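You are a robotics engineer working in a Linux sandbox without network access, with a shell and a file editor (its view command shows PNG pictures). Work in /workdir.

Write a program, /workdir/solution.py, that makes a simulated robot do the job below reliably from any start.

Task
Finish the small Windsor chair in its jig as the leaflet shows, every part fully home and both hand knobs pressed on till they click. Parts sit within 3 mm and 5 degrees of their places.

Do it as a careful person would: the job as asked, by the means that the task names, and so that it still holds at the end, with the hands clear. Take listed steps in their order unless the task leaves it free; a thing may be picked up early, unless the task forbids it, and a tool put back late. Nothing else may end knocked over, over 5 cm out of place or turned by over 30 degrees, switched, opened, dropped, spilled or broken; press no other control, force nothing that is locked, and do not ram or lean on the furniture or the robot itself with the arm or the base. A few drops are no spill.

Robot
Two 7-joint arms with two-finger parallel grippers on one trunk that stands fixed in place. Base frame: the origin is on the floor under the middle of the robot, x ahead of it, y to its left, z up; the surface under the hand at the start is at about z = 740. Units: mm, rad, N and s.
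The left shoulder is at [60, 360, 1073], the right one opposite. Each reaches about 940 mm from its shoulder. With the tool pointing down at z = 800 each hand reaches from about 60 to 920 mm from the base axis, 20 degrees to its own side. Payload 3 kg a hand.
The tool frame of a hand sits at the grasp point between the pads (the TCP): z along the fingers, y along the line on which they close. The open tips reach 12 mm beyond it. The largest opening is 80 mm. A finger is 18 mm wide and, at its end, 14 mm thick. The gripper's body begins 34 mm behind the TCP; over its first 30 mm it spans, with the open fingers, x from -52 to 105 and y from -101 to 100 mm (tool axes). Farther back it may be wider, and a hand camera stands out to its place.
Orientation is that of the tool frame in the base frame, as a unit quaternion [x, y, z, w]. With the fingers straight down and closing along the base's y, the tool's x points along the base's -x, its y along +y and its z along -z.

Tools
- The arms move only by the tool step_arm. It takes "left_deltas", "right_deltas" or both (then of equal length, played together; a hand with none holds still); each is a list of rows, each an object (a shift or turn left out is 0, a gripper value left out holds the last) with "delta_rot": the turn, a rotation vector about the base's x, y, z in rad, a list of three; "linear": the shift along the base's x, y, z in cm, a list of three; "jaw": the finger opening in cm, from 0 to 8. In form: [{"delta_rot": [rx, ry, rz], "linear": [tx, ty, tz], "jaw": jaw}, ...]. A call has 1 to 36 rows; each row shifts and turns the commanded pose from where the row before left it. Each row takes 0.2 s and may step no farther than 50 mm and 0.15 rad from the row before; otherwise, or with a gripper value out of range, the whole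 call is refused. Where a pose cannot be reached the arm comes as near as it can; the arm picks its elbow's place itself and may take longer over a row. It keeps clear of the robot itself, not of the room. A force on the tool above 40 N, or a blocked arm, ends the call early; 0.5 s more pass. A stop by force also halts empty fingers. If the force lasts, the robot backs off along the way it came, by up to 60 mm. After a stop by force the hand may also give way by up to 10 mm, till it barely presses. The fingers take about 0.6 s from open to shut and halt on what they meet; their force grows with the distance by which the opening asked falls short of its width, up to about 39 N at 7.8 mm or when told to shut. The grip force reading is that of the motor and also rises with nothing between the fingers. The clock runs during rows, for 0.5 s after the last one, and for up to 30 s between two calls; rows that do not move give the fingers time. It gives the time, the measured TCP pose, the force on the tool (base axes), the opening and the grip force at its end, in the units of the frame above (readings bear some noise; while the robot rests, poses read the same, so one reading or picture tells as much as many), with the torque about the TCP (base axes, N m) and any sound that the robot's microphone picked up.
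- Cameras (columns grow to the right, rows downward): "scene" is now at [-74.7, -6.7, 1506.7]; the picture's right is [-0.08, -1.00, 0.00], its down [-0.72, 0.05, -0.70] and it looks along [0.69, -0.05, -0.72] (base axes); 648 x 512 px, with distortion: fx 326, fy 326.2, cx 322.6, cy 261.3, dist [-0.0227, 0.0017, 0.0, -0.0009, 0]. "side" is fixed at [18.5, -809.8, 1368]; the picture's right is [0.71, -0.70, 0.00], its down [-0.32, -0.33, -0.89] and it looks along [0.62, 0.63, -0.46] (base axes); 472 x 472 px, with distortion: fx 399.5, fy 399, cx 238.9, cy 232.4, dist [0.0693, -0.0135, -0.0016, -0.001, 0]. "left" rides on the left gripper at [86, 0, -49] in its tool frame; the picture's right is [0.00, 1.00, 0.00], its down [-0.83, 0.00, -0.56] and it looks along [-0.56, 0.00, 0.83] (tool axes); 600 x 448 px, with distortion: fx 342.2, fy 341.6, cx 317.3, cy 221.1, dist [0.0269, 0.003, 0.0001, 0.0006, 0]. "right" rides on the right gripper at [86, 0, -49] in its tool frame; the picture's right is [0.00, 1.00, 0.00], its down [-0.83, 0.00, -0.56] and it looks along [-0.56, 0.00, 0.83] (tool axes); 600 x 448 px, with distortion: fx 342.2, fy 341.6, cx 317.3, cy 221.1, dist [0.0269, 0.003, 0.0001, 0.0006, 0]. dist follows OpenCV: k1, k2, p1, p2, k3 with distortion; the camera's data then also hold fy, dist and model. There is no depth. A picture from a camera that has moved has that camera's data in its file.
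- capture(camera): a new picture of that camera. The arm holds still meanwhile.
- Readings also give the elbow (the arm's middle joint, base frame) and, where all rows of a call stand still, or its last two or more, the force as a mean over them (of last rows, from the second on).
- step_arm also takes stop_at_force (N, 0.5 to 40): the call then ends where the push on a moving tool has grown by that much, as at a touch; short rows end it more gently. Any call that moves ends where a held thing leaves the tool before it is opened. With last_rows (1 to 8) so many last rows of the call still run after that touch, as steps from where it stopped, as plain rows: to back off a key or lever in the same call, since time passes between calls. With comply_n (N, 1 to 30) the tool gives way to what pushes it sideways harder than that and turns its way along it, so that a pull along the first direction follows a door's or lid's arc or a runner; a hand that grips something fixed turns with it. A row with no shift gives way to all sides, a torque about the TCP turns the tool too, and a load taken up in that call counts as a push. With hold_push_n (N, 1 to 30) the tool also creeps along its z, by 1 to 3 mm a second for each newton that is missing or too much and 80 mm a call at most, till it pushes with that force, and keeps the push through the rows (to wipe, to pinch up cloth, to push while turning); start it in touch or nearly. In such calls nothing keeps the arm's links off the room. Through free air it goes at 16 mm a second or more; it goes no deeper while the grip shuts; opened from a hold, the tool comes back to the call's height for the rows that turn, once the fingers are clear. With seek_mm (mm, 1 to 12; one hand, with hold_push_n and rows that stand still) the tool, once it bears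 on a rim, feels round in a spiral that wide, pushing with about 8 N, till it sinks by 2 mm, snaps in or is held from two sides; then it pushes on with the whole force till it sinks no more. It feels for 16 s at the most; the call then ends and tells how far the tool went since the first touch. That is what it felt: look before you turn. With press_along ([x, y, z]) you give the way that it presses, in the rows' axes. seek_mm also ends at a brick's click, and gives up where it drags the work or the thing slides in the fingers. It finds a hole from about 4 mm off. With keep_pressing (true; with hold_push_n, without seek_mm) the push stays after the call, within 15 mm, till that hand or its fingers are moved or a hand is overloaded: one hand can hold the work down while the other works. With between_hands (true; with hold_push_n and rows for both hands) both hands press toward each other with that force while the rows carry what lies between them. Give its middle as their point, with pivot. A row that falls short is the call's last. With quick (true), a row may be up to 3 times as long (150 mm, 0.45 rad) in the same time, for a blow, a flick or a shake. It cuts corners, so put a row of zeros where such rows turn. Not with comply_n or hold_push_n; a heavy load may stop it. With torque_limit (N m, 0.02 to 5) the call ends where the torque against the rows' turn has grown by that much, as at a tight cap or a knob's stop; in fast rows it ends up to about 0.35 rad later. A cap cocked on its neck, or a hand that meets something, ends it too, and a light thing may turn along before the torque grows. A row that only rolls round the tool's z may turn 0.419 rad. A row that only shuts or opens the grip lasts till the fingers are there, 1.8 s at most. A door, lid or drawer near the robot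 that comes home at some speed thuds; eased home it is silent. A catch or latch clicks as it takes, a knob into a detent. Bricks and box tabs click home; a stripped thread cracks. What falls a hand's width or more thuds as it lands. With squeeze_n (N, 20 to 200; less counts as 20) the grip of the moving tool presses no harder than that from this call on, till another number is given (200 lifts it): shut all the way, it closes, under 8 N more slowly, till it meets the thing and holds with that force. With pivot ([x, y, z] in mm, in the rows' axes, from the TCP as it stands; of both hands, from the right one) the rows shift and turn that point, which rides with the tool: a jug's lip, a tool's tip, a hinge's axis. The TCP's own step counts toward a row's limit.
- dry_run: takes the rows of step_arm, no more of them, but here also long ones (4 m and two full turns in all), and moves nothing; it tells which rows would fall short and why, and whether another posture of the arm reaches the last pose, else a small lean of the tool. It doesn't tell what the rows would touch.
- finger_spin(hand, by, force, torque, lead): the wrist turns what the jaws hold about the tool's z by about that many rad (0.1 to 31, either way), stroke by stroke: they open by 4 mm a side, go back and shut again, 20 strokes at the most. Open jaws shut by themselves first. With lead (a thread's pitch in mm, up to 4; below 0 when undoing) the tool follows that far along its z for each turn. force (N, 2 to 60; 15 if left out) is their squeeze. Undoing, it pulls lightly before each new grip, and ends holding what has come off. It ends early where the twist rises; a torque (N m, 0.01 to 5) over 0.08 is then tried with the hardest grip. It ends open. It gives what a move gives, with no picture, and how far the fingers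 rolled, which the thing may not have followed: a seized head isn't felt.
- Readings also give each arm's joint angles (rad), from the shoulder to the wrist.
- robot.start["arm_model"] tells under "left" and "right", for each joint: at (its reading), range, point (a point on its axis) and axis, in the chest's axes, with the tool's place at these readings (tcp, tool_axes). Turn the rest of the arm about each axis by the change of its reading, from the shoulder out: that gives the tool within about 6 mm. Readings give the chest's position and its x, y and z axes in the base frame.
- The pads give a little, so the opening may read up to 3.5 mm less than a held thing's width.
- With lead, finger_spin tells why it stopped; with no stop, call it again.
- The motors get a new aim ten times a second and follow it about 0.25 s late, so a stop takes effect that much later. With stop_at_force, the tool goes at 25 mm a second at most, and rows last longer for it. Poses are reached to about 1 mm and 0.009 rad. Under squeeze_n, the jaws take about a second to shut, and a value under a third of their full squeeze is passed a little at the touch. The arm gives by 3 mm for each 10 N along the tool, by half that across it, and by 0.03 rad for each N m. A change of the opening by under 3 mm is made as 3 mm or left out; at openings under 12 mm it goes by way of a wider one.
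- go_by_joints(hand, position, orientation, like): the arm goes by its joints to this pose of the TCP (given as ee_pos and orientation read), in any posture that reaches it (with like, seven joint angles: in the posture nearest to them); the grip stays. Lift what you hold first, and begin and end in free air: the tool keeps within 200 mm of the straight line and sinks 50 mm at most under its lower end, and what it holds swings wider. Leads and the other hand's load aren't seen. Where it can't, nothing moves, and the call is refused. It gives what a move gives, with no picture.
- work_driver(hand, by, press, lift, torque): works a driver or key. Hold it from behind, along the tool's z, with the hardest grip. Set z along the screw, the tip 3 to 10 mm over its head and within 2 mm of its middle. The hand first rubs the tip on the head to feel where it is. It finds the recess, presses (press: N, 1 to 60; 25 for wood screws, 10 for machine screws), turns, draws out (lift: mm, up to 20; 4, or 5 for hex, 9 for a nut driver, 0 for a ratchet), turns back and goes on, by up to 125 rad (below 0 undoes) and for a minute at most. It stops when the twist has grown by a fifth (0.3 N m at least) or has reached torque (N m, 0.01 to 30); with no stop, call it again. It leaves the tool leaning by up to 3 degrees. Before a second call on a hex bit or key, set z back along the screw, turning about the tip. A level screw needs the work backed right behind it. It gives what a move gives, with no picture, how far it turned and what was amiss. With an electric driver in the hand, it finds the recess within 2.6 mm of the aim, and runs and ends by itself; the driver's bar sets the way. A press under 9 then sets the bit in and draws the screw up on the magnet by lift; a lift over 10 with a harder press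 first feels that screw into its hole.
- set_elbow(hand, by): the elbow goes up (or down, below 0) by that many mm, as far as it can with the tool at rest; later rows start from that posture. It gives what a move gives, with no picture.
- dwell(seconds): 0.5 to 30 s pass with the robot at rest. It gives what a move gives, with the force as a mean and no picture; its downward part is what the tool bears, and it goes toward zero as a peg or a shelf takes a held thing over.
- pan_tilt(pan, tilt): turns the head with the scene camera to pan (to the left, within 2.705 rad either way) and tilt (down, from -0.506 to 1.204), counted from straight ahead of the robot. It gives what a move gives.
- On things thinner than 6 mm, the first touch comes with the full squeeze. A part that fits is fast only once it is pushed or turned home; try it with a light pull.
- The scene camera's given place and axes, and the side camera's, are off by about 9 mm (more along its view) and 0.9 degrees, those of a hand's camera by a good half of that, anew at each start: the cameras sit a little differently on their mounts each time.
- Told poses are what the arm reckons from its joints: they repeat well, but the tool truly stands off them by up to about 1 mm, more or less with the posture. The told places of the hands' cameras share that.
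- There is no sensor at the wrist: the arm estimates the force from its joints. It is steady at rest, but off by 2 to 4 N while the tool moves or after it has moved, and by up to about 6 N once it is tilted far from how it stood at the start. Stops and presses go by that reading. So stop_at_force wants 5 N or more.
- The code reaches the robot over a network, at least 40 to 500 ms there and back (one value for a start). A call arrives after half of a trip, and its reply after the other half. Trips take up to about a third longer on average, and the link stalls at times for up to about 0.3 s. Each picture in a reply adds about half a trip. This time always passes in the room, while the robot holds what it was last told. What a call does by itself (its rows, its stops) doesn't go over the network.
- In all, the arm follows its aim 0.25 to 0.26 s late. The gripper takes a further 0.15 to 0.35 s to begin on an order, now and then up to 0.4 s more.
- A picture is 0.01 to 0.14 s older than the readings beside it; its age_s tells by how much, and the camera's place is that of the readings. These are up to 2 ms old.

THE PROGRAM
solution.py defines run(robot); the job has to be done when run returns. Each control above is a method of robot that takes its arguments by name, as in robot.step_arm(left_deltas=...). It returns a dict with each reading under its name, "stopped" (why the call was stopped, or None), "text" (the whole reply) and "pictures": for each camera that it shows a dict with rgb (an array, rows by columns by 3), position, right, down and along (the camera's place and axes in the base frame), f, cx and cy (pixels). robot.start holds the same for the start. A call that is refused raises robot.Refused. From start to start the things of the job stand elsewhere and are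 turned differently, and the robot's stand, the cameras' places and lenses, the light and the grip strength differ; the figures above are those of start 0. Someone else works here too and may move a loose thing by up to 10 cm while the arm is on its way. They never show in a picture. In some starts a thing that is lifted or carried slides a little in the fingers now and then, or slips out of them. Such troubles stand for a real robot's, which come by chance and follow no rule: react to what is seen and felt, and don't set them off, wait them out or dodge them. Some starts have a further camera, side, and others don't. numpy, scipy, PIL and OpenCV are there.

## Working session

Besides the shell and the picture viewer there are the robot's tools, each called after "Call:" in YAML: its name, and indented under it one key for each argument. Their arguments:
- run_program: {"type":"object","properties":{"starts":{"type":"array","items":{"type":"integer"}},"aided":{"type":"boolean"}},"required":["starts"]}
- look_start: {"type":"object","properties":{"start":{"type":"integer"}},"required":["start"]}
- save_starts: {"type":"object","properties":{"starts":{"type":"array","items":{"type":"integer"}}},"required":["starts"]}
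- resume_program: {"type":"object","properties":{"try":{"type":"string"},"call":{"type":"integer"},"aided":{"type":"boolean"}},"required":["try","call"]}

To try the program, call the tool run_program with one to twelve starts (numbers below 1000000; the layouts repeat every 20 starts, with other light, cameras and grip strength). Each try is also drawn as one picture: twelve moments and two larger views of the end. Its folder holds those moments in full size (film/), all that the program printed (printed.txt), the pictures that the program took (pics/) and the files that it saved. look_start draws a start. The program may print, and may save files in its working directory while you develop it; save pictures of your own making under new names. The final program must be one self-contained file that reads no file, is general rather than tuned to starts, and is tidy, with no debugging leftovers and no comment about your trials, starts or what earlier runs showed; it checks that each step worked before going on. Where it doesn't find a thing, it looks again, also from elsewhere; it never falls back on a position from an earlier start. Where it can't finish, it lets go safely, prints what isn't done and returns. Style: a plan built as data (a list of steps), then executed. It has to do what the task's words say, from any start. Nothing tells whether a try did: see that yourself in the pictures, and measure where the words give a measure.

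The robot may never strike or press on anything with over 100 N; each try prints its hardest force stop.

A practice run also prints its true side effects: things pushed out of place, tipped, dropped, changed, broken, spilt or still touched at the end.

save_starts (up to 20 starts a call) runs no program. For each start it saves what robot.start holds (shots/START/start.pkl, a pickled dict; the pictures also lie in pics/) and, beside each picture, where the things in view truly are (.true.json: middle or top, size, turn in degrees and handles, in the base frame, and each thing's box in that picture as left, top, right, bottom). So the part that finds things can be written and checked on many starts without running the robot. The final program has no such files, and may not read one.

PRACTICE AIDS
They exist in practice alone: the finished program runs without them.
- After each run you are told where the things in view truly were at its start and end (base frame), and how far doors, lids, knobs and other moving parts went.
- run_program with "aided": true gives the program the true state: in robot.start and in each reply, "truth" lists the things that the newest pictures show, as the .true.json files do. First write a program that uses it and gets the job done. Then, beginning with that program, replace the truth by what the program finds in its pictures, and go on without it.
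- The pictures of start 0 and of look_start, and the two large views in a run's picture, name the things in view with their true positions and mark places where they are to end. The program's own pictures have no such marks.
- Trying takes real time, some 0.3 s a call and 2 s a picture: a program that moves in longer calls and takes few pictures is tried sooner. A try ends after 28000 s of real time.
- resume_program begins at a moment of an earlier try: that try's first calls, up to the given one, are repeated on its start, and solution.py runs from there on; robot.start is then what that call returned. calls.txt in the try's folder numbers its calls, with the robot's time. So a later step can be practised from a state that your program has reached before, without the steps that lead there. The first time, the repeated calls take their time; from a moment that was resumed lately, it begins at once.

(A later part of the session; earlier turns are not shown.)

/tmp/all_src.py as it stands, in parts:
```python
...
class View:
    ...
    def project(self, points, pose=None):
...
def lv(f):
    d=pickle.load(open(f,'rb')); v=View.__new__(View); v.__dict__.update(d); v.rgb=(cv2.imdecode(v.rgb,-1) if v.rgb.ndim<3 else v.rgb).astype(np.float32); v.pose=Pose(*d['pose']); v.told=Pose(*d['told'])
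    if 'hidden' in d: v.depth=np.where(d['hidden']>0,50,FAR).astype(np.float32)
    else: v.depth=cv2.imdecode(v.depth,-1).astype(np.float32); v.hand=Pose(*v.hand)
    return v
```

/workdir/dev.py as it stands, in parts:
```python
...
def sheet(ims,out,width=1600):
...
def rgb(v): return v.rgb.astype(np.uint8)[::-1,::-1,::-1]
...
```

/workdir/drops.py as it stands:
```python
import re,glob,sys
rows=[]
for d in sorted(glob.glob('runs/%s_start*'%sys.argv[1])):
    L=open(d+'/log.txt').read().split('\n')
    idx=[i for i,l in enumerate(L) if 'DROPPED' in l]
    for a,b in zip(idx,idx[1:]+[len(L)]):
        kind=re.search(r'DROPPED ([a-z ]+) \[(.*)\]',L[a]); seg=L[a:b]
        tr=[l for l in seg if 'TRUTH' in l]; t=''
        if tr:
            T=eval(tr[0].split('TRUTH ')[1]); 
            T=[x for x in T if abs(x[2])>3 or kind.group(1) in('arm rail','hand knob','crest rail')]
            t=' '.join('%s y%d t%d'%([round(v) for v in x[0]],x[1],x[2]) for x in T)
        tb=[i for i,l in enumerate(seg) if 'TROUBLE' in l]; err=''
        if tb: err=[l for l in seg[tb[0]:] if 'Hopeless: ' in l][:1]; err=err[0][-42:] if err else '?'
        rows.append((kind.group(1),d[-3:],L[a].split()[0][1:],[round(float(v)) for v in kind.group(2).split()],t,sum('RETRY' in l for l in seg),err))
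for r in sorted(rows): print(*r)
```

```bash
cd /workdir; python drops.py 030 | cut -c1-210; cat > seg.sh <<'E'
#!/bin/bash
# seg.sh run from to : log lines between two call numbers
awk -v a=$2 -v b=$3 '{n=substr($1,2)+0} /^\[/ && n>=a && n<=b' runs/$1/log.txt | grep -v "anchor\|STATE\|  elbow\|  dry\|lifted\|unwound\|fits" | sed 's/ cpu[0-9]*//; s/ T \[[^]]*\]//; s/  */ /g' | cut -c1-${4:-170}
E
chmod +x seg.sh
```

```text
arm post 257 857 [-4, 203, 98] [-60, 243, -116] y-88 t73 1 er hand can take the arm post to its place
arm post 258 1340 [-25, 331, -30]  0 
arm post 259 682 [-9, 182, 84]  1 ss: the arm post isn't to be seen anywhere
arm post 260 1451 [76, 215, 99]  1 
arm post 261 589 [1, 173, 99] [1, 185, -125] y156 t91 1 
arm post 262 595 [-24, 117, 99]  1 ss: the arm post isn't to be seen anywhere
arm post 263 871 [-20, 180, 130] [-95, 244, -126] y147 t91 1 
arm post 264 917 [-19, 265, 69] [-65, 248, -118] y1 t107 1 
arm rail 257 939 [85, -368, 93] [127, -285, -123] y38 t4 1 
arm rail 258 1413 [0, -362, 31] [44, -280, -118] y-95 t0 1 
arm rail 259 807 [-38, -249, -69] [22, -323, -117] y-75 t0 2 
arm rail 260 1518 [-14, -212, 200] [77, -238, -121] y-11 t4 1 
arm rail 261 716 [93, -420, 86] [74, -326, -122] y79 t5 1 
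arm rail 262 736 [44, -230, -68] [83, -316, -116] y-88 t0 1 
arm rail 263 1025 [-19, -396, 189] [69, -359, -126] y0 t2 1 
arm rail 264 1112 [129, -339, 216] [93, -251, -126] y93 t2 1 
crest rail 257 1318 [-136, -267, 58] [-153, -250, -120] y-91 t0 1 
crest rail 258 1808 [-145, -170, 133] [-174, -167, -121] y-107 t0 1 
crest rail 259 1774 [-134, -206, -77] [-154, -206, -120] y-89 t0 2 : the crest rail isn't to be seen anywhere
crest rail 260 1716 [-166, -4, -77] [-162, -56, -119] y-78 t0 1 
crest rail 261 948 [-136, -349, 43] [-124, -375, -119] y-15 t0 1 
crest rail 262 1135 [-92, -188, 57] [-99, -226, -119] y38 t0 2 : the crest rail isn't to be seen anywhere
crest rail 263 1235 [-76, -125, 181] [-163, -164, -120] y-103 t0 1 
crest rail 264 1356 [-163, -266, -85] [-139, -270, -120] y29 t0 1 
hand knob 257 1063 [-72, -130, 83]  2 s: the hand knob isn't to be seen anywhere
hand knob 258 1534 [-40, 80, 109]  4 
hand knob 259 953 [13, -96, 131]  12 Hopeless: hand knob 2 of 2 failed 14 times
hand knob 260 1600 [-53, -131, 97]  1 
hand knob 261 804 [-151, 70, 84]  1 
hand knob 262 819 [-84, -194, 83]  3 r hand can take the hand knob to its place
hand knob 263 1107 [-21, -88, 107]  1 
hand knob 264 1225 [-156, -399, -40]  2 
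long spindle 257 426 [113, 194, 189] [120, 136, -115] y-178 t95 1 
long spindle 258 940 [61, 224, 188] [-17, 267, -109] y67 t92 2 
long spindle 259 399 [110, 274, 62]  1 
long spindle 260 1098 [154, 304, 68]  1 
long spindle 261 244 [155, 221, 189] [220, 219, -115] y-108 t101 1 and can take the long spindle to its place
long spindle 262 258 [56, 366, 130]  1 
long spindle 263 688 [119, 354, 70]  1 
long spindle 264 559 [87, 369, 161] [39, 398, -108] y-84 t91 4 
short spindle 257 631 [64, 213, 59] [44, 250, -107] y-24 t91 [72, 294, -86] y-89 t5 1 
short spindle 258 1182 [-30, 181, 123] [-17, 222, -108] y-154 t91 1 
short spindle 259 571 [44, 218, 154]  1 
short spindle 260 1283 [135, 219, -36] [-147, 172, -112] y51 t91 1 
short spindle 261 406 [98, 377, 123]  1 
short spindle 262 419 [7, 332, 63]  1 
short spindle 263 741 [61, 345, -35]  0 
short spindle 264 841 [36, 289, -35]  0 
wedge 257 192 [-52, 350, 0] [-42, 431, -133] y-72 t87 1 
wedge 258 192 [-42, 52, 58] [-199, 68, -129] y-111 t90 7 eless: the wedge isn't to be seen anywhere
wedge 259 135 [-113, 251, 59] [-90, 273, -133] y-157 t87 2 
wedge 260 135 [-112, 233, 29] [-126, 226, -116] y-22 t87 16 th>.Hopeless: wedge 3 of 4 failed 14 times
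wedge 261 105 [-92, 380, -60]  1 
wedge 262 133 [-154, 146, 58]  1 
wedge 263 178 [-146, 338, 61]  16 th>.Hopeless: wedge 4 of 4 failed 14 times
wedge 264 222 [-42, 52, 59] [43, 38, 3] y-90 t5 [5, 231, -111] y-5 t87 1 eless: the wedge isn't to be seen anywhere
```

```bash
cd /workdir && ./seg.sh 030_start257 426 600 | head -60
```

```text
[426 498s] ! left step_arm [113.09 194.14 189.15] F [0. 0.9 0.6] open 0.00 ['heard: thud', 'stops so far: 1, the hardest at 40 N']
[426 498s] DROPPED long spindle [113.09 194.14 189.15]
[427 499s] ! left step_arm [113.09 194.14 189.15] F [0.1 0.8 0.7] open 0.00 ['stops so far: 1, the hardest at 40 N']
[427 499s] RETRY long spindle 4 of 5 the long spindle slipped out of the fingers
[429 502s] ! right step_arm [-209.48 -449.86 276.84] F [-0.5 -0.4 -2. ] open 80.00 ['stops so far: 1, the hardest at 40 N']
[433 505s] ! left step_arm [ 79.61 263.67 115.48] F [0.2 1.3 1. ] open 79.80 ['stops so far: 1, the hardest at 40 N']
[436 508s] ! left step_arm [ 85.86 326.47 115.48] F [ 0.3 -0.3 0.6] open 79.80 ['stops so far: 1, the hardest at 40 N']
[437 508s] in slot? 0.12 [ 131.2 362.4 -129. ] yaw -4.2 lean [-0. 0.] [55. 45. 6.] ['p434', 'p437']
[439 512s] ! left step_arm [ 51.96 169.79 172.08] F [0.1 1.3 0. ] open 79.80 ['stops so far: 1, the hardest at 40 N']
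[442 514s] ! left step_arm [ 48.89 203.39 171.99] F [-1.3 1.6 0. ] open 79.80 ['stops so far: 1, the hardest at 40 N']
[445 515s] ! left step_arm [ 36.78 199. 169.69] F [0.4 1.5 0.4] open 79.80 ['stops so far: 1, the hardest at 40 N']
[446 515s] TRUTH [([124.4, 404.8, -40.1], -89.0, 0), ([120.2, 135.8, -115.2], -178.0, 95), ([104.2, 0.8, 70.8], -172.0, 0), ([99.2, -29.2, 70.8], -174.0, 0), ([83.1, -56.
[446 515s] FALLEN? 0.91 [ 121.7 138.81 -120.34] [ 123.1 223.4 -114.4] yaw 92.0 lean [ -1.1 -57.1] ['p440', 'p443', 'p446']
[448 522s] ! left step_arm [ 67.17 137.09 34.67] F [-0.5 0.5 0.9] open 79.80 ['stops so far: 1, the hardest at 40 N']
[451 524s] ! left step_arm [ 88.1 178.37 35.26] F [-0.3 0.3 -0.9] open 79.80 ['stops so far: 1, the hardest at 40 N']
[454 526s] ! left step_arm [ 95.88 142.87 41.66] F [-1.2 0.7 0.7] open 79.80 ['stops so far: 1, the hardest at 40 N']
[455 526s] FALLEN close 0.92 [ 120.21 138.37 -115.88] [ 120.5 222.8 -107.8] yaw 71.5 lean [ -0.3 -57. ] ['p449', 'p452', 'p455']
[457 532s] ! left step_arm [ 64.77 136.29 38.57] F [-0.5 1.2 0.3] open 79.80 ['stops so far: 1, the hardest at 40 N']
[460 534s] ! left step_arm [ 87.1 178.77 38.16] F [-0.8 -0.1 0.9] open 79.80 ['stops so far: 1, the hardest at 40 N']
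[463 536s] ! left step_arm [ 93.88 142.47 46.36] F [-0.7 1.7 -0.3] open 79.80 ['stops so far: 1, the hardest at 40 N']
[464 536s] inspect long spindle 0.93 [ 121.4 222.5 -109.5] yaw 76.7 lean [ -0.3 -57. ] [ 0.92 -0.24 -1.67] ['p458', 'p461', 'p464']
[464 536s] == long spindle 4 of 5 left cost 10.87 tilt 103 [-8.21 0. 63.19] az -90 -60 RELAY [-102.6 -176.7 -128.2] yaw 120.0 lean [ 28.6 -49.6]
[466 562s] ! left step_arm [120.76 158.65 -8.15] F [-0.8 1. 1.3] open 25.20 ['stops so far: 1, the hardest at 40 N']
[467 564s] ! left step_arm [120.83 159.06 -66.95] F [0.1 0.2 1.3] open 25.20 ['stops so far: 1, the hardest at 40 N']
[469 566s] ! right step_arm [-154.84 -363.41 54.93] F [-1. -0.8 -0.9] open 80.00 ['stops so far: 1, the hardest at 40 N']
[471 566s] before grip 0.95 [-1.27 -0.32 0.3 ] p471
[473 567s] ! left step_arm [119.92 158.46 -88.65] F [-0.2 1. 0.7] open 25.20 ['stops so far: 1, the hardest at 40 N']
[474 569s] ! left step_arm [ 119.91 158.66 -107.05] F [-1.4 0.2 1.3] open 25.20 ['stops so far: 1, the hardest at 40 N']
[475 569s] before grip 0.91 [0.02 0.23 1.48] p475
[476 570s] ! left step_arm [ 119.91 158.66 -107.05] F [-1.5 0.2 1.2] open 10.00 ['stops so far: 1, the hardest at 40 N']
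[476 570s] gripped left [ 119.91 158.66 -107.05] F [-1.5 0.2 1.2] open 10.00
[477 572s] ! left step_arm [119.93 159.46 -67.45] F [-0.9 1.6 -0.5] open 10.00 ['stops so far: 1, the hardest at 40 N']
[479 574s] ! right step_arm [-209.87 -450.16 276.94] F [ 1.2 -1.2 -0. ] open 80.00 ['stops so far: 1, the hardest at 40 N']
[483 582s] ! left step_arm [-210.97 451.28 275.14] F [-1.1 1. 0.6] open 10.00 ['stops so far: 1, the hardest at 40 N']
[485 588s] ! left step_arm [ -71.75 -230.9 -21.69] F [0.1 0.7 0. ] open 10.00 ['stops so far: 1, the hardest at 40 N']
[486 589s] ! left step_arm [ -70.88 -231.79 -80.19] F [-0.5 0.1 0.1] open 10.00 ['stops so far: 1, the hardest at 40 N']
[487 592s] ! left step_arm [ -70.6 -232.09 -120.99] F [-0.8 2.8 4.4] open 10.00 ['stops so far: 1, the hardest at 40 N']
[487 592s] put down -0.29 [-0.8 2.8 4.4]
[488 592s] ! left step_arm [ -70.3 -232.09 -120.99] F [-0.3 2.7 4.6] open 19.90 ['stops so far: 1, the hardest at 40 N']
[489 594s] ! left step_arm [ -70.18 -231.49 -82.89] F [ 0.5 -0.2 -0.1] open 20.00 ['stops so far: 1, the hardest at 40 N']
[491 599s] ! left step_arm [-211.67 450.18 276.24] F [0.2 1.1 0.4] open 20.00 ['stops so far: 1, the hardest at 40 N']
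[493 601s] ! right step_arm [-103.52 -233.27 15.92] F [-1. 0.2 -0.7] open 80.00 ['stops so far: 1, the hardest at 40 N']
[496 604s] ! right step_arm [ -92.56 -288.34 16.02] F [ 1.9 -1.19 -1.9 ] open 80.00 ['stops so far: 1, the hardest at 40 N']
[500 608s] ! right step_arm [ -29.58 -247.25 20.71] F [-0.6 0.1 -0.8] open 80.00 ['stops so far: 1, the hardest at 40 N']
[502 609s] inspect long spindle 0.81 [-101.5 -176.9 -128.2] yaw 120.1 lean [ 28.7 -49.6] [ 1.11 -0.22 0. ] ['p494', 'p498', 'p502']
[502 609s] == long spindle 4 of 5 right cost 5.28 tilt 56 [-11.24 0. 157.8 ] az -60 -20 
[504 642s] ! right step_arm [ -21.8 -314.24 -80.39] F [ 0.91 -2.8 -1.1 ] open 20.40 ['stops so far: 1, the hardest at 40 N']
[506 645s] ! left step_arm [ 98.2 199.85 193.86] F [-1.6 0.7 0.9] open 80.00 ['stops so far: 1, the hardest at 40 N']
[508 645s] before grip 0.99 [-0.85 1.28 -1.86] p508
[510 646s] ! right step_arm [ -22. -312.94 -104.39] F [-0.69 -3.2 -1.2 ] open 20.40 ['stops so far: 1, the hardest at 40 N']
[511 647s] ! right step_arm [ -22.6 -314.04 -105.99] F [ 1.01 -1.9 -2.1 ] open 20.40 ['stops so far: 1, the hardest at 40 N']
[512 648s] ! right step_arm [ -22.3 -313.04 -104.69] F [ 1.41 -2.1 -2.6 ] open 20.40 ['stops so far: 1, the hardest at 40 N']
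[513 649s] ! right step_arm [ -22.1 -313.24 -118.39] F [-1.09 -2.6 0.2 ] open 20.40 ['stops so far: 1, the hardest at 40 N']
[514 649s] before grip 0.97 [-0.56 0.77 -2.26] p514
[515 650s] ! right step_arm [ -22. -313.44 -118.39] F [-1.29 -2.4 1.2 ] open 5.60 ['stops so far: 1, the hardest at 40 N']
[515 650s] gripped right [ -22. -313.44 -118.39] F [-1.29 -2.4 1.2 ] open 5.60
[516 652s] ! right step_arm [ -22.4 -313.44 -79.39] F [ 0.31 -1.9 -3. ] open 5.60 ['stops so far: 1, the hardest at 40 N']
[518 659s] ! right step_arm [ 87.13 33.99 190.18] F [-0.01 2.1 -1.6 ] open 5.60 ['stops so far: 1, the hardest at 40 N']
[519 660s] ! right step_arm [ 87.12 34.19 183.38] F [-0.91 3. -1. ] open 5.60 ['stops so far: 1, the hardest at 40 N']
[521 660s] in hand 0.64 [103.9 26.8 1.1] yaw -19.8 lean [-0.8 0.7] moved [ 4.92 -2.46 -24.53 -0.45 -0.76 0. ] [0.59, 0.68, 0.68]
```

```bash
cd /workdir && sed -i "s/| grep -v \"anchor/| grep -v \"\\\\['stops so far[^']*'\\\\]\" | sed \"s\/, 'stops so far[^']*'\/\/\" | grep -v \"anchor/" seg.sh && cat seg.sh && ./seg.sh 030_start257 516 580 | head -30; grep -n "passed its limit" runs/030_*/log.txt | grep "  !" | cut -c1-260
```

```text
#!/bin/bash
# seg.sh run from to : log lines between two call numbers
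awk -v a=$2 -v b=$3 '{n=substr($1,2)+0} /^\[/ && n>=a && n<=b' runs/$1/log.txt | grep -v "\['stops so far[^']*'\]" | sed "s/, 'stops so far[^']*'//" | grep -v "anchor\|STATE\|  elbow\|  dry\|lifted\|unwound\|fits" | sed 's/ cpu[0-9]*//; s/ T \[[^]]*\]//; s/  */ /g' | cut -c1-${4:-170}
[521 660s] in hand 0.64 [103.9 26.8 1.1] yaw -19.8 lean [-0.8 0.7] moved [ 4.92 -2.46 -24.53 -0.45 -0.76 0. ] [0.59, 0.68, 0.68]
[526 664s] in hand 0.73 [102.3 28.8 18.1] yaw -19.9 lean [-1. 0.3] moved [ 3.26 -1.23 -7.85 -0.04 -1.15 -0. ] [0.79, 0.71, 0.66]
[532 668s] in hand 0.67 [97.3 30. 26.5] yaw -19.8 lean [-0.2 0.1] moved [-1.3 -0.28 0.93 -0.05 -0.01 -0. ] [0.82, 0.52, 0.61]
[537 678s] lowered -3.00 [-2.31 1.79 -0.6 ]
[538 680s] pushed 15 {} -12.50 [-1.41 2.3 14.7 ] 5.60
[542 682s] set 0.64 [98.3 31. -2. ] yaw -20.0 lean [-0.4 -0. ] off [-0.43 0.85 16.05] [0.69, 0.59, 0.61]
[549 695s] set 0.61 [ 97.8 31.6 -15.9] yaw -20.0 lean [-0.2 0.1] off [-0.93 1.55 2.06] [0.59, 0.63, 0.63]
[556 706s] set 0.64 [ 97.7 32.3 -17.6] yaw -20.0 lean [-0.2 0. ] off [-0.95 2.23 0.38] [0.67, 0.61, 0.6]
[559 712s] == long spindle 5 of 5 left cost 0.45 tilt 10 [ 0. 0. 158.] az 1 -20 
[566 719s] before grip 0.99 [ 1.01 0.03 -1.38] p566
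[571 725s] gripped left [125.57 402.84 29.27] F [0.7 0.8 1.7] open 6.20
[576 730s] in hand 0.94 [83.7 56.5 26.9] yaw -20.3 lean [-0. -0.1] moved [-0.15 0.27 1.16 0.44 0.04 0. ] [0.98, 0.89, 0.94]
[580 739s] ! left step_arm [ 83.46 56.57 140.35] F [-0.3 0.9 2. ] open 6.20 ['stops so far: 1, the hardest at 40 N', "stopped in row 26 (left hand): FORCE"]
[580 739s] lowered 1.24 [-0.3 0.9 2. ]
runs/030_start257/log.txt:83:[241 257s cpu34]   ! left step_arm [ -41.18  429.39 -121.55] F [-0.4  1.1  1.2] open 32.10 ['stops so far: 1, the hardest at 40 N', 'stopped in row 3 (left hand): the force on the tool passed its limit at 40 N (the readings are fro
runs/030_start259/log.txt:56:[190 246s cpu32]   ! left step_arm [-157.57  121.92 -122.58] F [0.9 0.4 0.1] open 12.80 ['stops so far: 1, the hardest at 40 N', 'stopped in row 9 (left hand): the force on the tool passed its limit at 40 N (the readings are from a
runs/030_start259/log.txt:966:[1179 1721s cpu267]   ! left step_arm [ -60.04  323.65 -122.23] F [0.9 0.3 2.9] open 21.60 ['stops so far: 2, the hardest at 40 N', 'stopped in row 10 (left hand): the force on the tool passed its limit at 40 N (the readings are f
runs/030_start259/log.txt:1068:[1296 1938s cpu351]   ! left step_arm [-144.5   146.83 -119.69] F [ 1.9 -1.   2.2] open 19.80 ['stops so far: 3, the hardest at 40 N', 'stopped in row 9 (left hand): the force on the tool passed its limit at 40 N (the readings ar
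runs/030_start260/log.txt:464:[1355 1901s cpu549]   ! right step_arm [-140.01 -349.69 -120.56] F [1.1 1.  3.5] open 6.80 ['stops so far: 1, the hardest at 40 N', 'stopped in row 9 (right hand): the force on the tool passed its limit at 40 N (the readings are f
runs/030_start264/log.txt:220:[599 709s cpu104]   ! right step_arm [-43.36 386.38 -50.87] F [-0.4  2.   2.6] open 20.60 ['stops so far: 1, the hardest at 40 N', 'stopped in row 26 (right hand): the force on the tool passed its limit at 40 N (the readings are f
runs/030_start264/log.txt:229:[608 729s cpu117]   ! right step_arm [-37.67 390.   -55.67] F [ 0.6  1.3 -0.3] open 20.60 ['stops so far: 2, the hardest at 57 N', 'stopped in row 1 (right hand): the force on the tool passed its limit at 57 N (the readings are fr
runs/030_start264/log.txt:332:[736 920s cpu162]   ! right step_arm [ 34.08 222.88 174.36] F [-0.9 -0.9 -0.3] open 25.50 ['stops so far: 3, the hardest at 57 N', 'stopped in row 14 (right hand): the force on the tool passed its limit at 40 N (the readings are f
```

```bash
cd /workdir && cat > t.py <<'E'
from dev import *
d='runs/030_start257/'
ims=[]
for t in ('p502','p508','p520','p521','p541','p542'):
    try: ims.append(cv2.resize(rgb(lv(d+t+'.pkl')),None,fx=.88,fy=.88))
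    except Exception as e: print(t,e)
sheet(ims,'v/a.png')
E
python t.py
```

```text
(no output)
```

View /workdir/v/a.png

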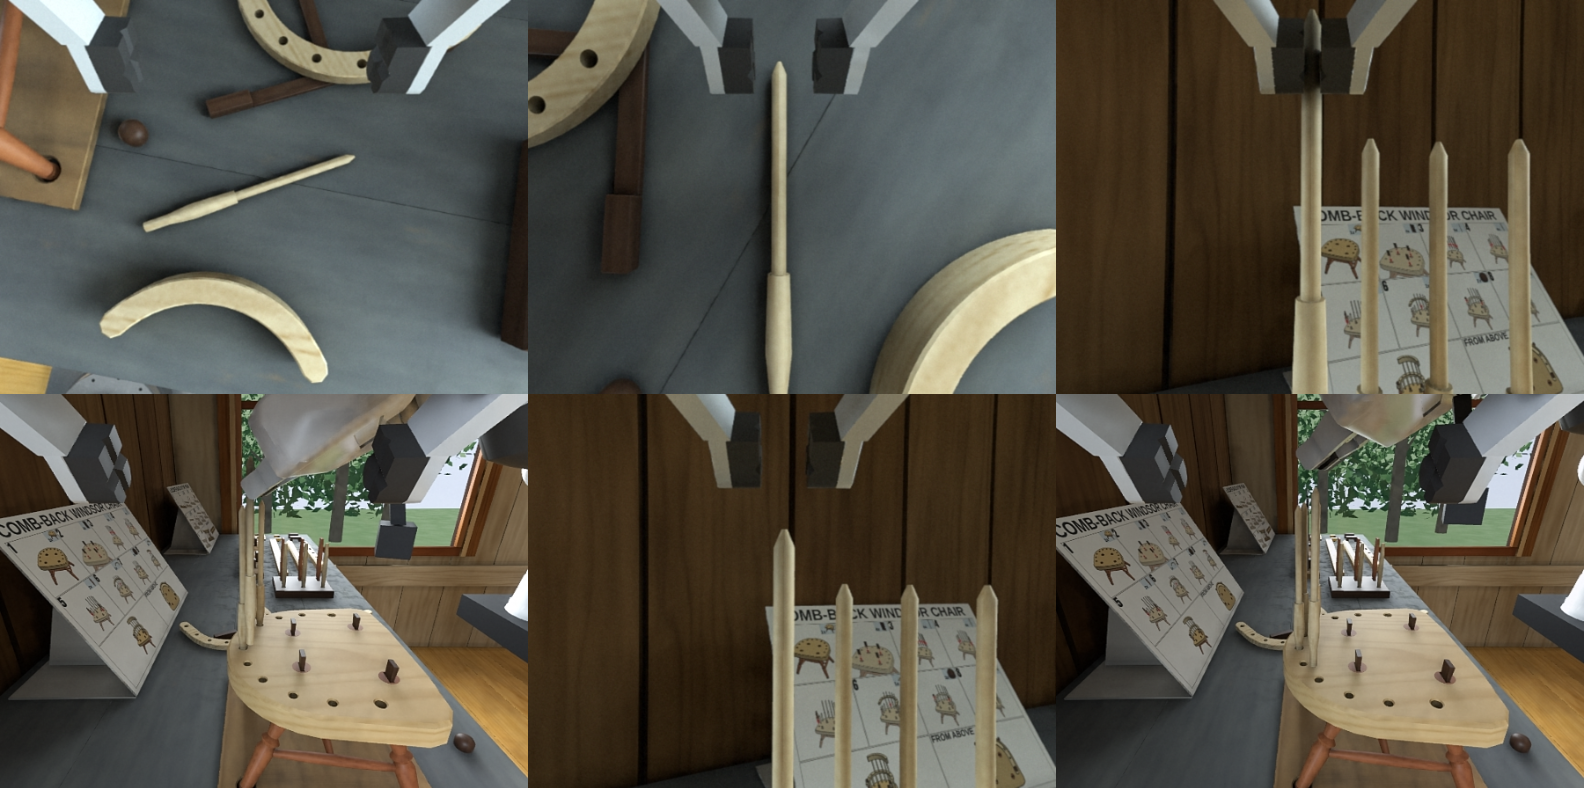

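```bash
cd /workdir && echo 258; ./seg.sh 030_start258 192 420 150 | grep -v TRUTH | head -36; echo 263; ./seg.sh 030_start263 178 340 150 | head -40
```

```text
258
[192 198s] ! right step_arm [-42.34 52.41 58.45] F [ 0.5 -0.6 0.2] open 0.00 ['heard: thud']
[192 198s] DROPPED wedge [-42.34 52.41 58.45]
[193 199s] dropped over its place
[197 202s] set 0.26 [-42.8 51.6 -9.1] yaw -0.0 lean [ 0. -0.] off [-0.77 -0.4 2.9 ] [0.25, 0.46, 0.06]
[197 202s] RETRY wedge 4 of 4 the wedge isn't in its place
[213 221s] FALLEN? 0.66 [-193.62 69.6 -133.53] [-211.4 67.8 -134.1] yaw 5.9 lean [56.9 5.8] ['p205', 'p208', 'p213']
[222 229s] FALLEN close 0.65 [-194.65 71.78 -133.53] [-211.6 66.3 -134.1] yaw 18.0 lean [54.4 17.7] ['p216', 'p219', 'p222']
[222 229s] FALLEN? 0.57 [-145.47 -14.24 -3.11] [-145.6 -32.1 -3.7] yaw 90.2 lean [ 0.3 57.2] ['p205', 'p208', 'p213']
[233 242s] FALLEN close 0.45 [-130.33 -20.31 5.2 ] [-134.1 -37.7 4.8] yaw 75.1 lean [12. 56.] ['p227', 'p230', 'p233']
[233 242s] FALLEN? 0.52 [-184.25 -38.7 4.42] [-173.2 -52.7 3.8] yaw 134.3 lean [-35.4 44.9] ['p205', 'p208', 'p213']
[242 250s] FALLEN close 0.40 [-200.25 -21.71 1.88] [-200.7 -3.9 1.5] yaw -98.0 lean [ 1.4 -57.2] ['p236', 'p239', 'p242']
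[254 262s] inspect wedge 0.51 [-213.6 68. -124.5] yaw 7.4 lean [54.1 18.5] [-1.99 1.75 9.65] ['p248', 'p251', 'p254']
[256 290s] == wedge 4 of 4 right cost 8.54 tilt 75 [-12.17 0. 15.19] az 19 120 RELAY [-176.1 84.5 -134.1] yaw 120.0 lean [-28.6 49.5]
[266 302s] before grip 0.34 [-0.84 0.15 0.11] p266
[266 302s] RETRY wedge 4 of 4 the wedge isn't where it was
[281 321s] FALLEN? 0.63 [-193.47 76.24 -123.57] [-211.2 74.1 -124.1] yaw 7.6 lean [56.8 7.1] ['p275', 'p278', 'p281']
[290 328s] FALLEN close 0.65 [-200.36 69.75 -133.53] [-183.1 74. -134.1] yaw -166.0 lean [-55.5 -13.8] ['p284', 'p287', 'p290']
[290 328s] FALLEN? 0.59 [ -40.8 -24.57 -110.52] [ -39.9 -6.8 -111.1] yaw -93.4 lean [ -2.7 -57.1] ['p275', 'p278', 'p281']
[301 341s] FALLEN close 0.47 [ -34.55 -19.56 -118.22] [ -35.7 -37.4 -118.7] yaw 89.0 lean [ 3.7 57.1] ['p295', 'p298', 'p301']
[301 341s] FALLEN? 0.55 [-22.65 158.89 3.31] [-40.5 158.3 2.8] yaw 5.2 lean [57.2 2.1] ['p275', 'p278', 'p281']
[314 355s] FALLEN close 0.53 [ -8.33 138.74 3.43] [-26.2 138.6 2.9] yaw 0.7 lean [57.2 0.6] ['p308', 'p311', 'p314']
[324 363s] inspect wedge 0.44 [-183.9 74.1 -134.1] yaw -165.5 lean [-55.4 -14.4] [-0.81 0.07 0. ] ['p318', 'p321', 'p324']
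[324 363s] RETRY wedge 4 of 4 the wedge isn't where it was
[333 370s] FALLEN? 0.55 [-178.92 -47.39 -0.21] [-191.5 -34.7 -0.7] yaw -44.8 lean [ 40.4 -40.5] ['p327', 'p330', 'p333']
[344 384s] FALLEN close 0.40 [-170.26 -75.8 4.89] [-169.4 -58. 4.1] yaw -88.0 lean [ -2.8 -57.1] ['p338', 'p341', 'p344']
[344 384s] FALLEN? 0.54 [-201.31 71.86 -133.53] [-183.7 74.9 -134.1] yaw -170.2 lean [-56.4 -9.8] ['p327', 'p330', 'p333']
[357 397s] FALLEN close 0.65 [-194.45 71.39 -133.53] [-211.4 65.9 -134.1] yaw 18.1 lean [54.4 17.7] ['p351', 'p354', 'p357']
[357 397s] FALLEN? 0.53 [ -38.81 -19.95 -111.99] [ -38.5 -37.8 -112.6] yaw 91.5 lean [-1.2 57.2] ['p327', 'p330', 'p333']
[369 412s] FALLEN close 0.49 [ -36.89 -13.45 -115.88] [ -37.1 -31.3 -116.4] yaw 84.3 lean [ 0.7 57.2] ['p362', 'p365', 'p369']
[380 423s] inspect wedge 0.41 [-211.9 66.1 -134.1] yaw 17.9 lean [54.4 17.6] [-0.46 0.25 0. ] ['p374', 'p377', 'p380']
[380 423s] RETRY wedge 4 of 4 the wedge isn't where it was
[389 430s] FALLEN? 0.59 [ -86.12 124.05 -113.31] [-104. 124.2 -113.9] yaw 1.8 lean [57.2 -0.4] ['p383', 'p386', 'p389']
[398 440s] FALLEN close 0.48 [ -91.25 105.81 -133.53] [ -91.2 123.6 -134.1] yaw -89.9 lean [ 0.1 -57.2] ['p392', 'p395', 'p398']
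[398 440s] FALLEN? 0.55 [-126.96 -19.7 1.29] [-127. -37.5 0.5] yaw 85.1 lean [-0. 57.2] ['p383', 'p386', 'p389']
[409 453s] FALLEN close 0.54 [-124.58 -31.97 -1.2 ] [-124.4 -14.1 -1.4] yaw -71.8 lean [ -0.4 -57.3] ['p403', 'p406', 'p409']
[409 453s] FALLEN? 0.55 [-182.51 -46.96 -3.55] [-190.9 -31.2 -4. ] yaw -54.3 lean [ 27. -50.5] ['p383', 'p386', 'p389']
263
[178 235s] ! left step_arm [-146.21 337.81 61.21] F [ 1.4 -0.2 -1.1] open 0.00 ['heard: thud']
[178 235s] DROPPED wedge [-146.21 337.81 61.21]
[179 236s] RETRY wedge 3 of 4 the wedge slipped out of the fingers
[187 246s] in slot? 0.65 [-142.9 296.8 -130. ] yaw -172.8 lean [0. 0.] [ 0. 20. 5.] ['p184', 'p187']
[193 252s] inspect wedge 0.92 [-157. 376.3 -130. ] yaw -166.2 lean [-0. 0.] [-0.52 -0.69 0. ] ['p190', 'p193']
[193 252s] inspect wedge 0.68 [-144. 299.5 -130. ] yaw -167.0 lean [-0. 0.] [-1.1 2.67 -0. ] ['p190', 'p193']
[193 252s] == wedge 3 of 4 left cost 1.69 tilt 30 [ 0. 0. 31.] az 13 0 
[199 260s] before grip 0.60 [-2. -2.13 -0.18] p199
[204 266s] gripped left [-143.46 297.58 -98.88] F [-0.9 -0.2 -1.4] open 0.00
[206 269s] RETRY wedge 3 of 4 the wedge wasn't gripped
[214 280s] seek [(0.85, [-143, 318, -135], 14), (0.68, [-140, 306, -135], 14), (0.67, [-147, 333, -135], 14)]
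[220 286s] inspect wedge 0.94 [-157. 376.5 -130. ] yaw -166.2 lean [-0. -0.] [0.51 0.21 0. ] ['p217', 'p220']
[220 286s] inspect wedge 0.76 [-142.7 299.3 -133.5] yaw -168.0 lean [-0.5 0.2] [-4.23 0.73 -3.45] ['p217', 'p220']
[220 286s] == wedge 3 of 4 left cost 1.80 tilt 30 [ 0. 0. 31.] az 14 0 
[226 294s] before grip 0.92 [-0.21 -0.05 0.03] p226
[230 299s] gripped left [-156.68 376.86 -99.6 ] F [0.2 0.2 0.2] open 13.00
[236 307s] in hand 1.00 [-41.7 -51.5 14.2] yaw 0.1 lean [-0.7 -0.2] moved [-0.2 0.15 0.43 0.06 -0.56 0.16] [1.0, 1.0, 1.0]
[239 316s] ! left step_arm [-41.01 -52.33 18.19] F [-2.1 0.9 -0.4] open 13.00 ["stopped in row 26 (left hand): FORCE"]
[239 316s] lowered 0.22 [-2.1 0.9 -0.4]
[240 318s] pushed 15 {} 0.12 [-6.51 4.19 14.6 ] 13.00
[244 321s] set 0.88 [-43.3 -52.1 -12.2] yaw -0.0 lean [-0.1 -0. ] off [-1.27 -0.11 -0.21] [0.81, 0.96, 0.92]
[244 321s] == wedge 4 of 4 left cost 1.75 tilt 30 [ 0. 0. 31.] az 12 0 
[251 329s] before grip 0.68 [-1.86 -1.67 -0.13] p251
[255 334s] gripped left [-142.36 297.89 -102.58] F [ 0.4 -0.3 -1. ] open 0.00
[257 336s] RETRY wedge 4 of 4 the wedge wasn't gripped
[265 347s] seek [(0.85, [-143, 318, -135], 14), (0.66, [-146, 327, -135], 14), (0.66, [-140, 303, -135], 14)]
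[271 354s] inspect wedge 0.59 [-143.7 296.7 -130. ] yaw -167.2 lean [-0. -0.] [-4.95 -1.97 -0. ] ['p268', 'p271']
[271 354s] == wedge 4 of 4 left cost 1.54 tilt 30 [ 0. 0. 31.] az 13 0 
[277 362s] before grip 0.59 [-2.3 0.36 -0.12] p277
[283 368s] gripped left [-143.96 297.78 -98.68] F [ 0.4 -2. -1.1] open 0.00
[285 371s] RETRY wedge 4 of 4 the wedge wasn't gripped
[293 382s] seek [(0.86, [-143, 318, -135], 14), (0.67, [-140, 304, -135], 14), (0.66, [-147, 332, -135], 14)]
[299 389s] inspect wedge 0.64 [-143.7 296.7 -130. ] yaw -167.0 lean [-0. -0.] [-5.02 -1.88 -0. ] ['p296', 'p299']
[299 389s] == wedge 4 of 4 left cost 1.54 tilt 30 [ 0. 0. 31.] az 13 0 
[305 397s] before grip 0.53 [-2.22 0.31 -0.11] p305
[309 402s] gripped left [-143.86 297.58 -98.48] F [ 0. -0.6 1. ] open 0.00
[311 404s] RETRY wedge 4 of 4 the wedge wasn't gripped
[319 415s] seek [(0.88, [-143, 318, -135], 14), (0.69, [-141, 309, -135], 14), (0.68, [-147, 331, -135], 14)]
[325 422s] inspect wedge 0.46 [-139.4 297.9 -130. ] yaw -159.2 lean [-0. 0.] [-0.84 -0.77 0. ] ['p322', 'p325']
[325 422s] RETRY wedge 4 of 4 the wedge isn't where it was
```

```bash
cd /workdir && cat > t.py <<'E'
from dev import *
def crop(d,t,at,r=70,s=2.4):
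    v=lv(f'runs/{d}/{t}.pkl'); u=v.project(np.array(at,float)); im=cv2.getRectSubPix(v.rgb,(2*r,2*r),tuple(map(float,u)))
    im=cv2.resize(im.clip(0,255).astype(np.uint8)[::-1,::-1,::-1],None,fx=s,fy=s,interpolation=cv2.INTER_CUBIC); cv2.putText(im,d[-3:]+t,(2,14),0,.5,(0,255,255)); return im
open('crop.py','w').write("from dev import *\n"+open('t.py').read().split('\n',1)[1].split("open('crop.py'")[0])
ims=[crop('030_start258',t,(-199,68,-130),s=2.2) for t in ('p216','p219','p222','p254','p266')]
ims+=[crop('030_start263',t,(-146,318,-110),110,1.4) for t in ('p184','p187','p217','p220','p251')]
sheet(ims,'v/a.png')
E
python t.py; ./seg.sh 030_start260 135 330 150 | head -42
```

```text
[135 142s] DROPPED wedge [-111.98 233.26 29.36]
[136 142s] RETRY wedge 2 of 4 the wedge slipped out of the fingers
[144 150s] in slot? 0.40 [-111.9 230.9 -130. ] yaw 152.0 lean [-0. -0.] [ 0. -20. 5.] ['p141', 'p144']
[153 160s] TRUTH [([41.8, -36.6, 3.8], -90.0, 1), ([-126.2, 226.5, -116.1], -22.0, 87), ([-132.2, 198.5, -115.2], -122.0, 0)]
[153 160s] FALLEN? 0.99 [-128.62 223.43 -117.8 ] [-121.9 240. -118.3] yaw -108.6 lean [-21.4 -53.1] ['p147', 'p150', 'p153']
[162 170s] FALLEN close 1.04 [-127.9 224.04 -117.5 ] [-121.3 240.6 -118.2] yaw -115.8 lean [-21.1 -53.1] ['p156', 'p159', 'p162']
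[171 180s] inspect wedge 0.88 [-121.6 240.8 -117.1] yaw -111.6 lean [-21. -53.2] [-0.26 0.23 1.13] ['p165', 'p168', 'p171']
[171 180s] == wedge 2 of 4 left cost 0.94 tilt 0 [ 0. 0. 29.] az -31 0 
[177 198s] before grip 0.90 [0.02 0.29 0.21] p177
[184 204s] gripped left [-154.08 164.4 -101.26] F [-1.3 -0. 1.3] open 13.20
[190 210s] in hand 1.00 [42.6 35.7 12.6] yaw -0.6 lean [-1.4 0.1] moved [ 0.39 0.1 -1.73 0.02 -1.32 -0.34] [1.0, 1.0, 1.0]
[193 219s] ! left step_arm [42.07 35.83 18.33] F [-1.4 0.9 1.9] open 13.00 ["stopped in row 26 (left hand): FORCE"]
[193 219s] lowered -0.13 [-1.4 0.9 1.9]
[194 221s] pushed 15 {} -0.33 [-5.7 4.3 15.2] 13.00
[198 224s] set 0.98 [ 42.4 35.7 -12.4] yaw 0.0 lean [0. 0.] off [ 0.37 -0.31 -0.45] [0.97, 1.0, 1.0]
[198 224s] == wedge 3 of 4 left cost 9.32 tilt 76 [-12.17 0. 15.19] az 38 -30 RELAY [-167.2 75. -134.1] yaw 180.0 lean [-57.2 0. ]
[205 251s] before grip 0.95 [ 0.89 0.14 -1.58] p205
[212 256s] before grip 0.87 [ 0.6 0.57 -1.56] p212
[213 257s] gripped left [-127.06 226.9 -104.54] F [-1.8 0.4 0.8] open 2.80
[215 260s] RETRY wedge 3 of 4 the wedge wasn't gripped
[226 271s] TRUTH [([41.8, -37.6, 3.8], -90.0, 0), ([-120.2, 230.5, -127.1], -141.0, 90), ([-112.2, 185.5, -114.2], -143.0, 1)]
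[226 271s] FALLEN? 0.87 [-116.63 214.92 -119.61] [-102.1 225.2 -120.2] yaw -145.9 lean [-46.6 -33.2] ['p220', 'p223', 'p226']
[235 281s] FALLEN close 0.63 [ -95.04 227.56 -125.22] [-108.7 216.1 -125.5] yaw 44.1 lean [43.9 36.8] ['p229', 'p232', 'p235']
[235 281s] FALLEN? 0.80 [-163.04 179.05 -116.15] [-148.8 189.8 -116.7] yaw -143.8 lean [-45.6 -34.5] ['p220', 'p223', 'p226']
[244 291s] FALLEN close 0.68 [-165.69 176.44 -120.56] [-151. 186.6 -120.5] yaw -171.3 lean [-47.1 -32.7] ['p238', 'p241', 'p244']
[244 291s] FALLEN? 0.65 [ -58.4 258.38 -123.75] [ -44.6 269.7 -124.3] yaw -139.3 lean [-44.1 -36.4] ['p220', 'p223', 'p226']
[254 301s] FALLEN close 0.57 [ -51.95 258.83 -133.53] [ -59.3 242.6 -134.1] yaw 65.9 lean [23.4 52.2] ['p248', 'p251', 'p254']
[263 311s] inspect wedge 0.55 [-153.7 185.1 -119.5] yaw -107.2 lean [-46.9 -33. ] [-2.67 -1.51 0.97] ['p257', 'p260', 'p263']
[263 311s] == wedge 3 of 4 left cost 8.69 tilt 42 [-12.76 0. 26.72] az -145 0 
[269 349s] before grip 0.43 [ 0.6 -0.72 -0.12] p269
[269 349s] RETRY wedge 3 of 4 the wedge isn't where it was
[280 364s] TRUTH [([41.8, -37.6, 3.8], -90.0, 0), ([-120.2, 230.5, -127.1], -141.0, 90), ([-112.2, 185.5, -114.2], -143.0, 1)]
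[280 364s] FALLEN? 0.96 [-113.35 217.37 -120.69] [ -98.6 227.5 -121.1] yaw -147.0 lean [-47.1 -32.4] ['p274', 'p277', 'p280']
[289 374s] FALLEN close 0.65 [ -93.64 239.22 -118.55] [-100.1 222.6 -119.1] yaw 63.5 lean [20.7 53.3] ['p283', 'p286', 'p289']
[289 374s] FALLEN? 0.82 [-157.47 183.78 -119.79] [-142.9 194.1 -120.2] yaw -151.8 lean [-46.6 -33.2] ['p274', 'p277', 'p280']
[298 384s] FALLEN close 0.63 [-143.37 207.69 -115.35] [-149.9 191.1 -115.8] yaw 66.3 lean [21. 53.3] ['p292', 'p295', 'p298']
[298 384s] FALLEN? 0.68 [ -54.76 261.84 -122.46] [ -68.1 250. -123.1] yaw 42.6 lean [42.6 38.1] ['p274', 'p277', 'p280']
[308 395s] FALLEN close 0.61 [ -56.93 255. -133.53] [ -45.3 268.5 -134.1] yaw -130.6 lean [-37.2 -43.4] ['p302', 'p305', 'p308']
[317 405s] inspect wedge 0.70 [-101.3 224.1 -120.5] yaw 35.9 lean [44.3 36.3] [-1.22 1.51 -1.33] ['p311', 'p314', 'p317']
[317 405s] == wedge 3 of 4 left cost 9.00 tilt 52 [-12.9 0. 26.73] az 39 0 
[324 444s] before grip 0.49 [ 0.41 -0.55 -0.04] p324
[328 447s] ! left step_arm [ -78.76 240.49 -103.23] F [0.2 1.7 0. ] open 28.00 ["stopped in row 2 (left hand): FORCE"]
```

View /workdir/v/a.png

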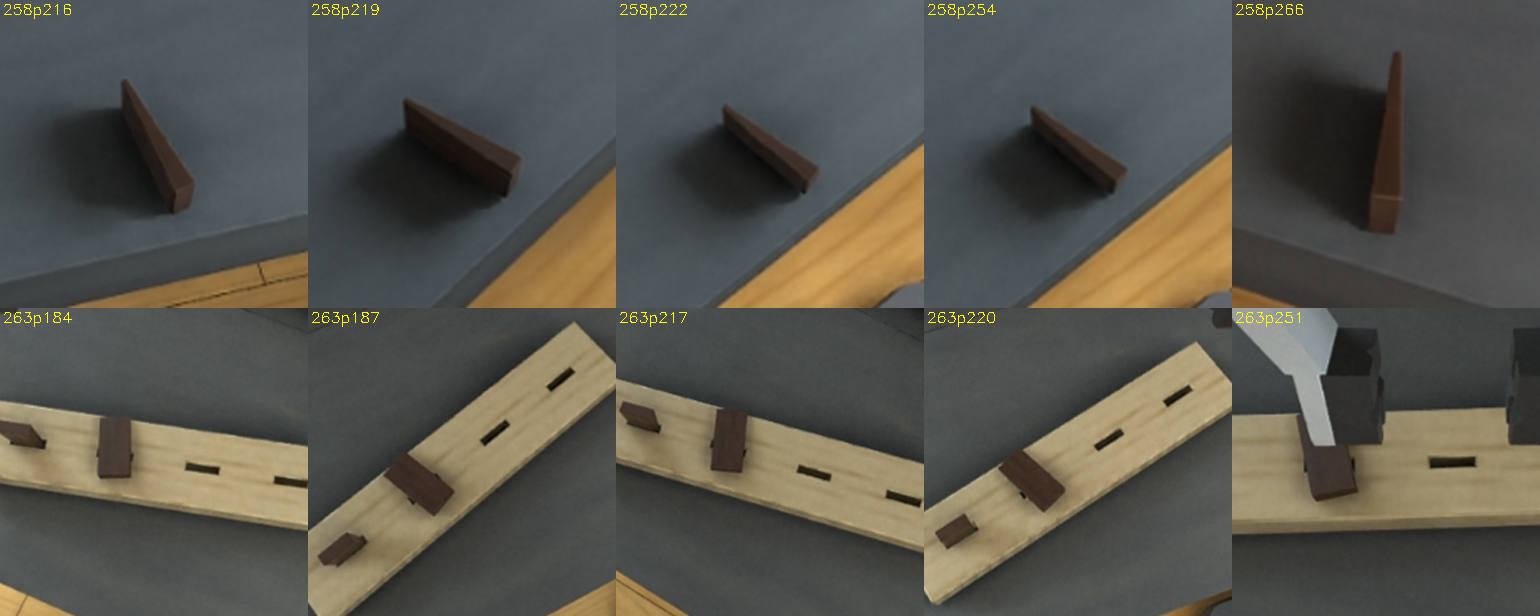

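```bash
cd /workdir && python stats.py '02[578]' | tail -14; echo; grep -h "inspect" runs/02[578]*/log.txt | sed 's/.*inspect //; s/ \[.*//' | awk '{v=$NF; $NF=""; print $0 "|" v}' | python -c "
import sys,collections,numpy as np
D=collections.defaultdict(list)
for l in sys.stdin: k,v=l.split('|'); D[k].append(float(v))
for k,v in D.items(): print(k,len(v),np.percentile(v,[0,1,5,25,50]).round(2))"; python stats.py '02[578]' | head -n -14 | cut -c1-110 | grep -v seek | tail -32
```

```text
wedge 141 share [0.69 0.85 0.98 1.   1.  ] low [-1.13 -0.74 -0.02  0.7  12.85] push [-1.9  -1.12 -0.34  0.29 12.35] 
   set [0.81 0.88 0.94 0.97 1.  ] offz [-0.86 -0.39 -0.03  0.3   1.04] offxy [0.09 0.16 0.37 0.98 1.82]
long spindle 165 share [0.67 0.8  0.92 0.97 1.  ] low [-1.52 -0.41  0.21  1.   18.85] push [-1.62 -0.56  0.09  0.84  2.06] 
   set [0.61 0.77 0.91 0.95 0.98] offz [-1.84 -1.14 -0.55 -0.1   0.5 ] offxy [0.04 0.34 0.55 0.87 1.08]
short spindle 122 share [0.4  0.81 0.89 0.95 0.98] low [-1.36 -0.46  0.34 17.03 19.25] push [-1.65 -0.7  -0.08  1.   19.16] 
   set [0.58 0.72 0.83 0.9  0.92] offz [-0.65 -0.21  0.48  1.09  1.5 ] offxy [0.04 0.17 0.44 0.81 1.68]
arm post 60 share [0.69 0.8  0.89 0.95 0.98] low [-0.82 -0.52  0.15 16.58 17.59] push [-1.12 -0.81 -0.3   0.15 16.28] 
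   set [0.67 0.81 0.89 0.93 0.95] offz [-0.59 -0.43 -0.11  0.19  0.69] offxy [0.05 0.25 0.48 0.77 1.08]
arm rail 33 share [0.72 0.8  0.85 0.89 0.91] low [-0.65 -0.51 -0.2   0.5   0.79] push [-1.59 -1.16 -0.45  0.13  0.38] 
   set [0.72 0.76 0.81 0.86 0.87] offz [-1.7  -0.54  0.3   0.84  1.08] offxy [0.14 0.2  0.57 0.92 1.87]
hand knob 56 share [0.37 0.7  0.91 0.97 1.  ] low [0.52 0.95 1.31 1.63 2.15] push [-2.41 -1.95 -1.04 -0.22  0.73] 
   set [0.56 0.78 0.88 0.96 0.97] offz [-0.54  0.11  0.4   0.65  1.59] offxy [0.05 0.35 0.59 1.04 1.37]
crest rail 26 share [0.6  0.72 0.84 0.91 0.96] low [-0.71 -0.4   0.12  0.94  1.09] push [-1.47 -1.24 -0.85 -0.02  0.45] 
   set [0.63 0.72 0.83 0.89 0.94] offz [-0.82 -0.58  0.17  0.96  1.51] offxy [0.05 0.46 0.92 1.51 1.7 ]

wedge  147 [0.29 0.47 0.79 0.93 0.95]
long spindle  169 [0.   0.74 0.77 0.92 0.96]
short spindle  132 [0.65 0.76 0.86 0.95 0.98]
arm post  66 [0.79 0.79 0.85 0.93 0.96]
arm rail  33 [0.8  0.8  0.83 0.86 0.88]
hand knob  56 [0.44 0.54 0.64 0.78 0.86]
crest rail  26 [0.7  0.74 0.85 0.87 0.92]
025_start214 wedge 1 of 4 right cos [114 1 0.93 [-0.67  0.85  1.06  0.11 -3.13 -0.01]
025_start215 wedge 1 of 4 right cos [115 1 0.95 [-0.04 -0.01  0.94 -0.55 -2.54  0.69]
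025_start218 wedge 2 of 4 right cos [141 1 0.98 [ 0.29  0.72  0.33  0.35 -2.2  -0.27]
025_start218 wedge 3 of 4 right cos [170 1 0.96 [ 0.08  0.75  0.86 -0.05 -2.26 -0.21]
025_start218 wedge 4 of 4 right cos [198 2 0.97 [-0.24  0.06  0.65 -0.18 -2.08  0.05]
027_start230 wedge 2 of 4 right cos [409 5 0.85 [-0.52 -0.01  0.08 -0.05  4.14  0.04]
027_start230 wedge 2 of 4 right cos [415 5 0.99 [ 2.97 -0.6   0.16  0.02 -6.31 -0.13]
027_start230 hand knob 2 of 2 left  [943 1 0.79 [-0.92  0.29 -0.48 -2.57 -7.42 -0.01]
027_start231 wedge 4 of 4 left cost [189 2 1.0 [ 0.22 -0.42  0.86  0.18 -2.86 -0.28]
027_start234 arm rail right cost 4. [556 7 0.85 [ 0.46  0.93  0.79  0.    2.97 -0.23]
027_start238 wedge 3 of 4 right cos [185 2 0.96 [-0.24 -0.07  0.35  0.   -2.14 -0.06]
027_start245 wedge 3 of 4 right cos [175 2 0.69 [ 0.43 -0.49  0.97 -0.06 -3.45 -0.23]
027_start245 wedge 3 of 4 right cos [181 2 0.7 [-0.26  0.52 -0.58  0.13  4.07 -0.18]
027_start245 wedge 4 of 4 right cos [213 3 0.96 [ 2.51 -1.19  0.7   0.01 -1.79 -0.95]
027_start245 short spindle 2 of 4 l [423 6 0.4 [-1.41  0.01 -7.01  0.32  0.8  -0.  ]
027_start245 hand knob 2 of 2 left  [688 1 0.47 [-0.5   0.09  5.   -0.    0.04  0.  ]
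027_start245 hand knob 2 of 2 left  [692 1 0.37 [ 0.46  0.01  1.59  0.01 -0.06  0.  ]
027_start245 crest rail right cost  [757 1 0.8 [ 1.07  1.45 -2.41  2.09 -0.45 -0.83]
027_start245 crest rail right cost  [761 1 0.84 [-0.23  0.02  2.12 -1.52  0.36  1.09]
027_start247 hand knob 1 of 2 right [596 7 0.39 [-0.3   0.03  0.63 -0.05  0.08 -0.  ]
028_start208 long spindle 5 of 5 le [379 5 0.74 [ 0.93  1.   -8.17  0.69 -0.05  0.  ]
028_start232 long spindle 2 of 5 ri [269 3 0.76 [ 1.54 -0.96  2.02 -0.72 -0.47  0.  ]
028_start232 arm rail right cost 2. [564 7 0.91 [-1.05 -1.04 -1.65  0.39  4.07 -0.16]
028_start251 wedge 4 of 4 left cost [192 2 0.98 [ 0.67  0.07 -2.64  0.06 -0.97  0.01]
028_start251 crest rail right cost  [653 8 0.6 [0.28 1.04 2.01 0.02 0.43 0.24]
028_start252 arm rail right cost 2. [559 6 0.86 [ 1.71 -0.35  0.19  0.32  3.75  0.29]
028_start253 crest rail right cost  [654 9 0.75 [ 0.92  2.14  3.77  0.88  1.32 -0.8 ]
028_start254 wedge 1 of 4 right cos [115 1 1.0 [-0.    1.34  0.75 -0.02 -2.6   0.12]
028_start254 long spindle 4 of 5 le [317 4 0.93 [ 3.800e-01 -3.700e-01 -1.843e+01  1.000e-02 -2.500e-01  0.000
028_start255 arm post 1 of 2 right  [514 6 0.87 [  0.45   0.04 -13.32  -0.13   0.27   0.  ]
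028_start256 arm post 2 of 2 left c [516 8 0.88 [ -0.81  -0.15 -15.54   0.03   0.15   0.  ]
028_start256 crest rail right cost  [666 1 0.9 [-0.88  1.26  2.12  0.31  1.03  0.43]
```

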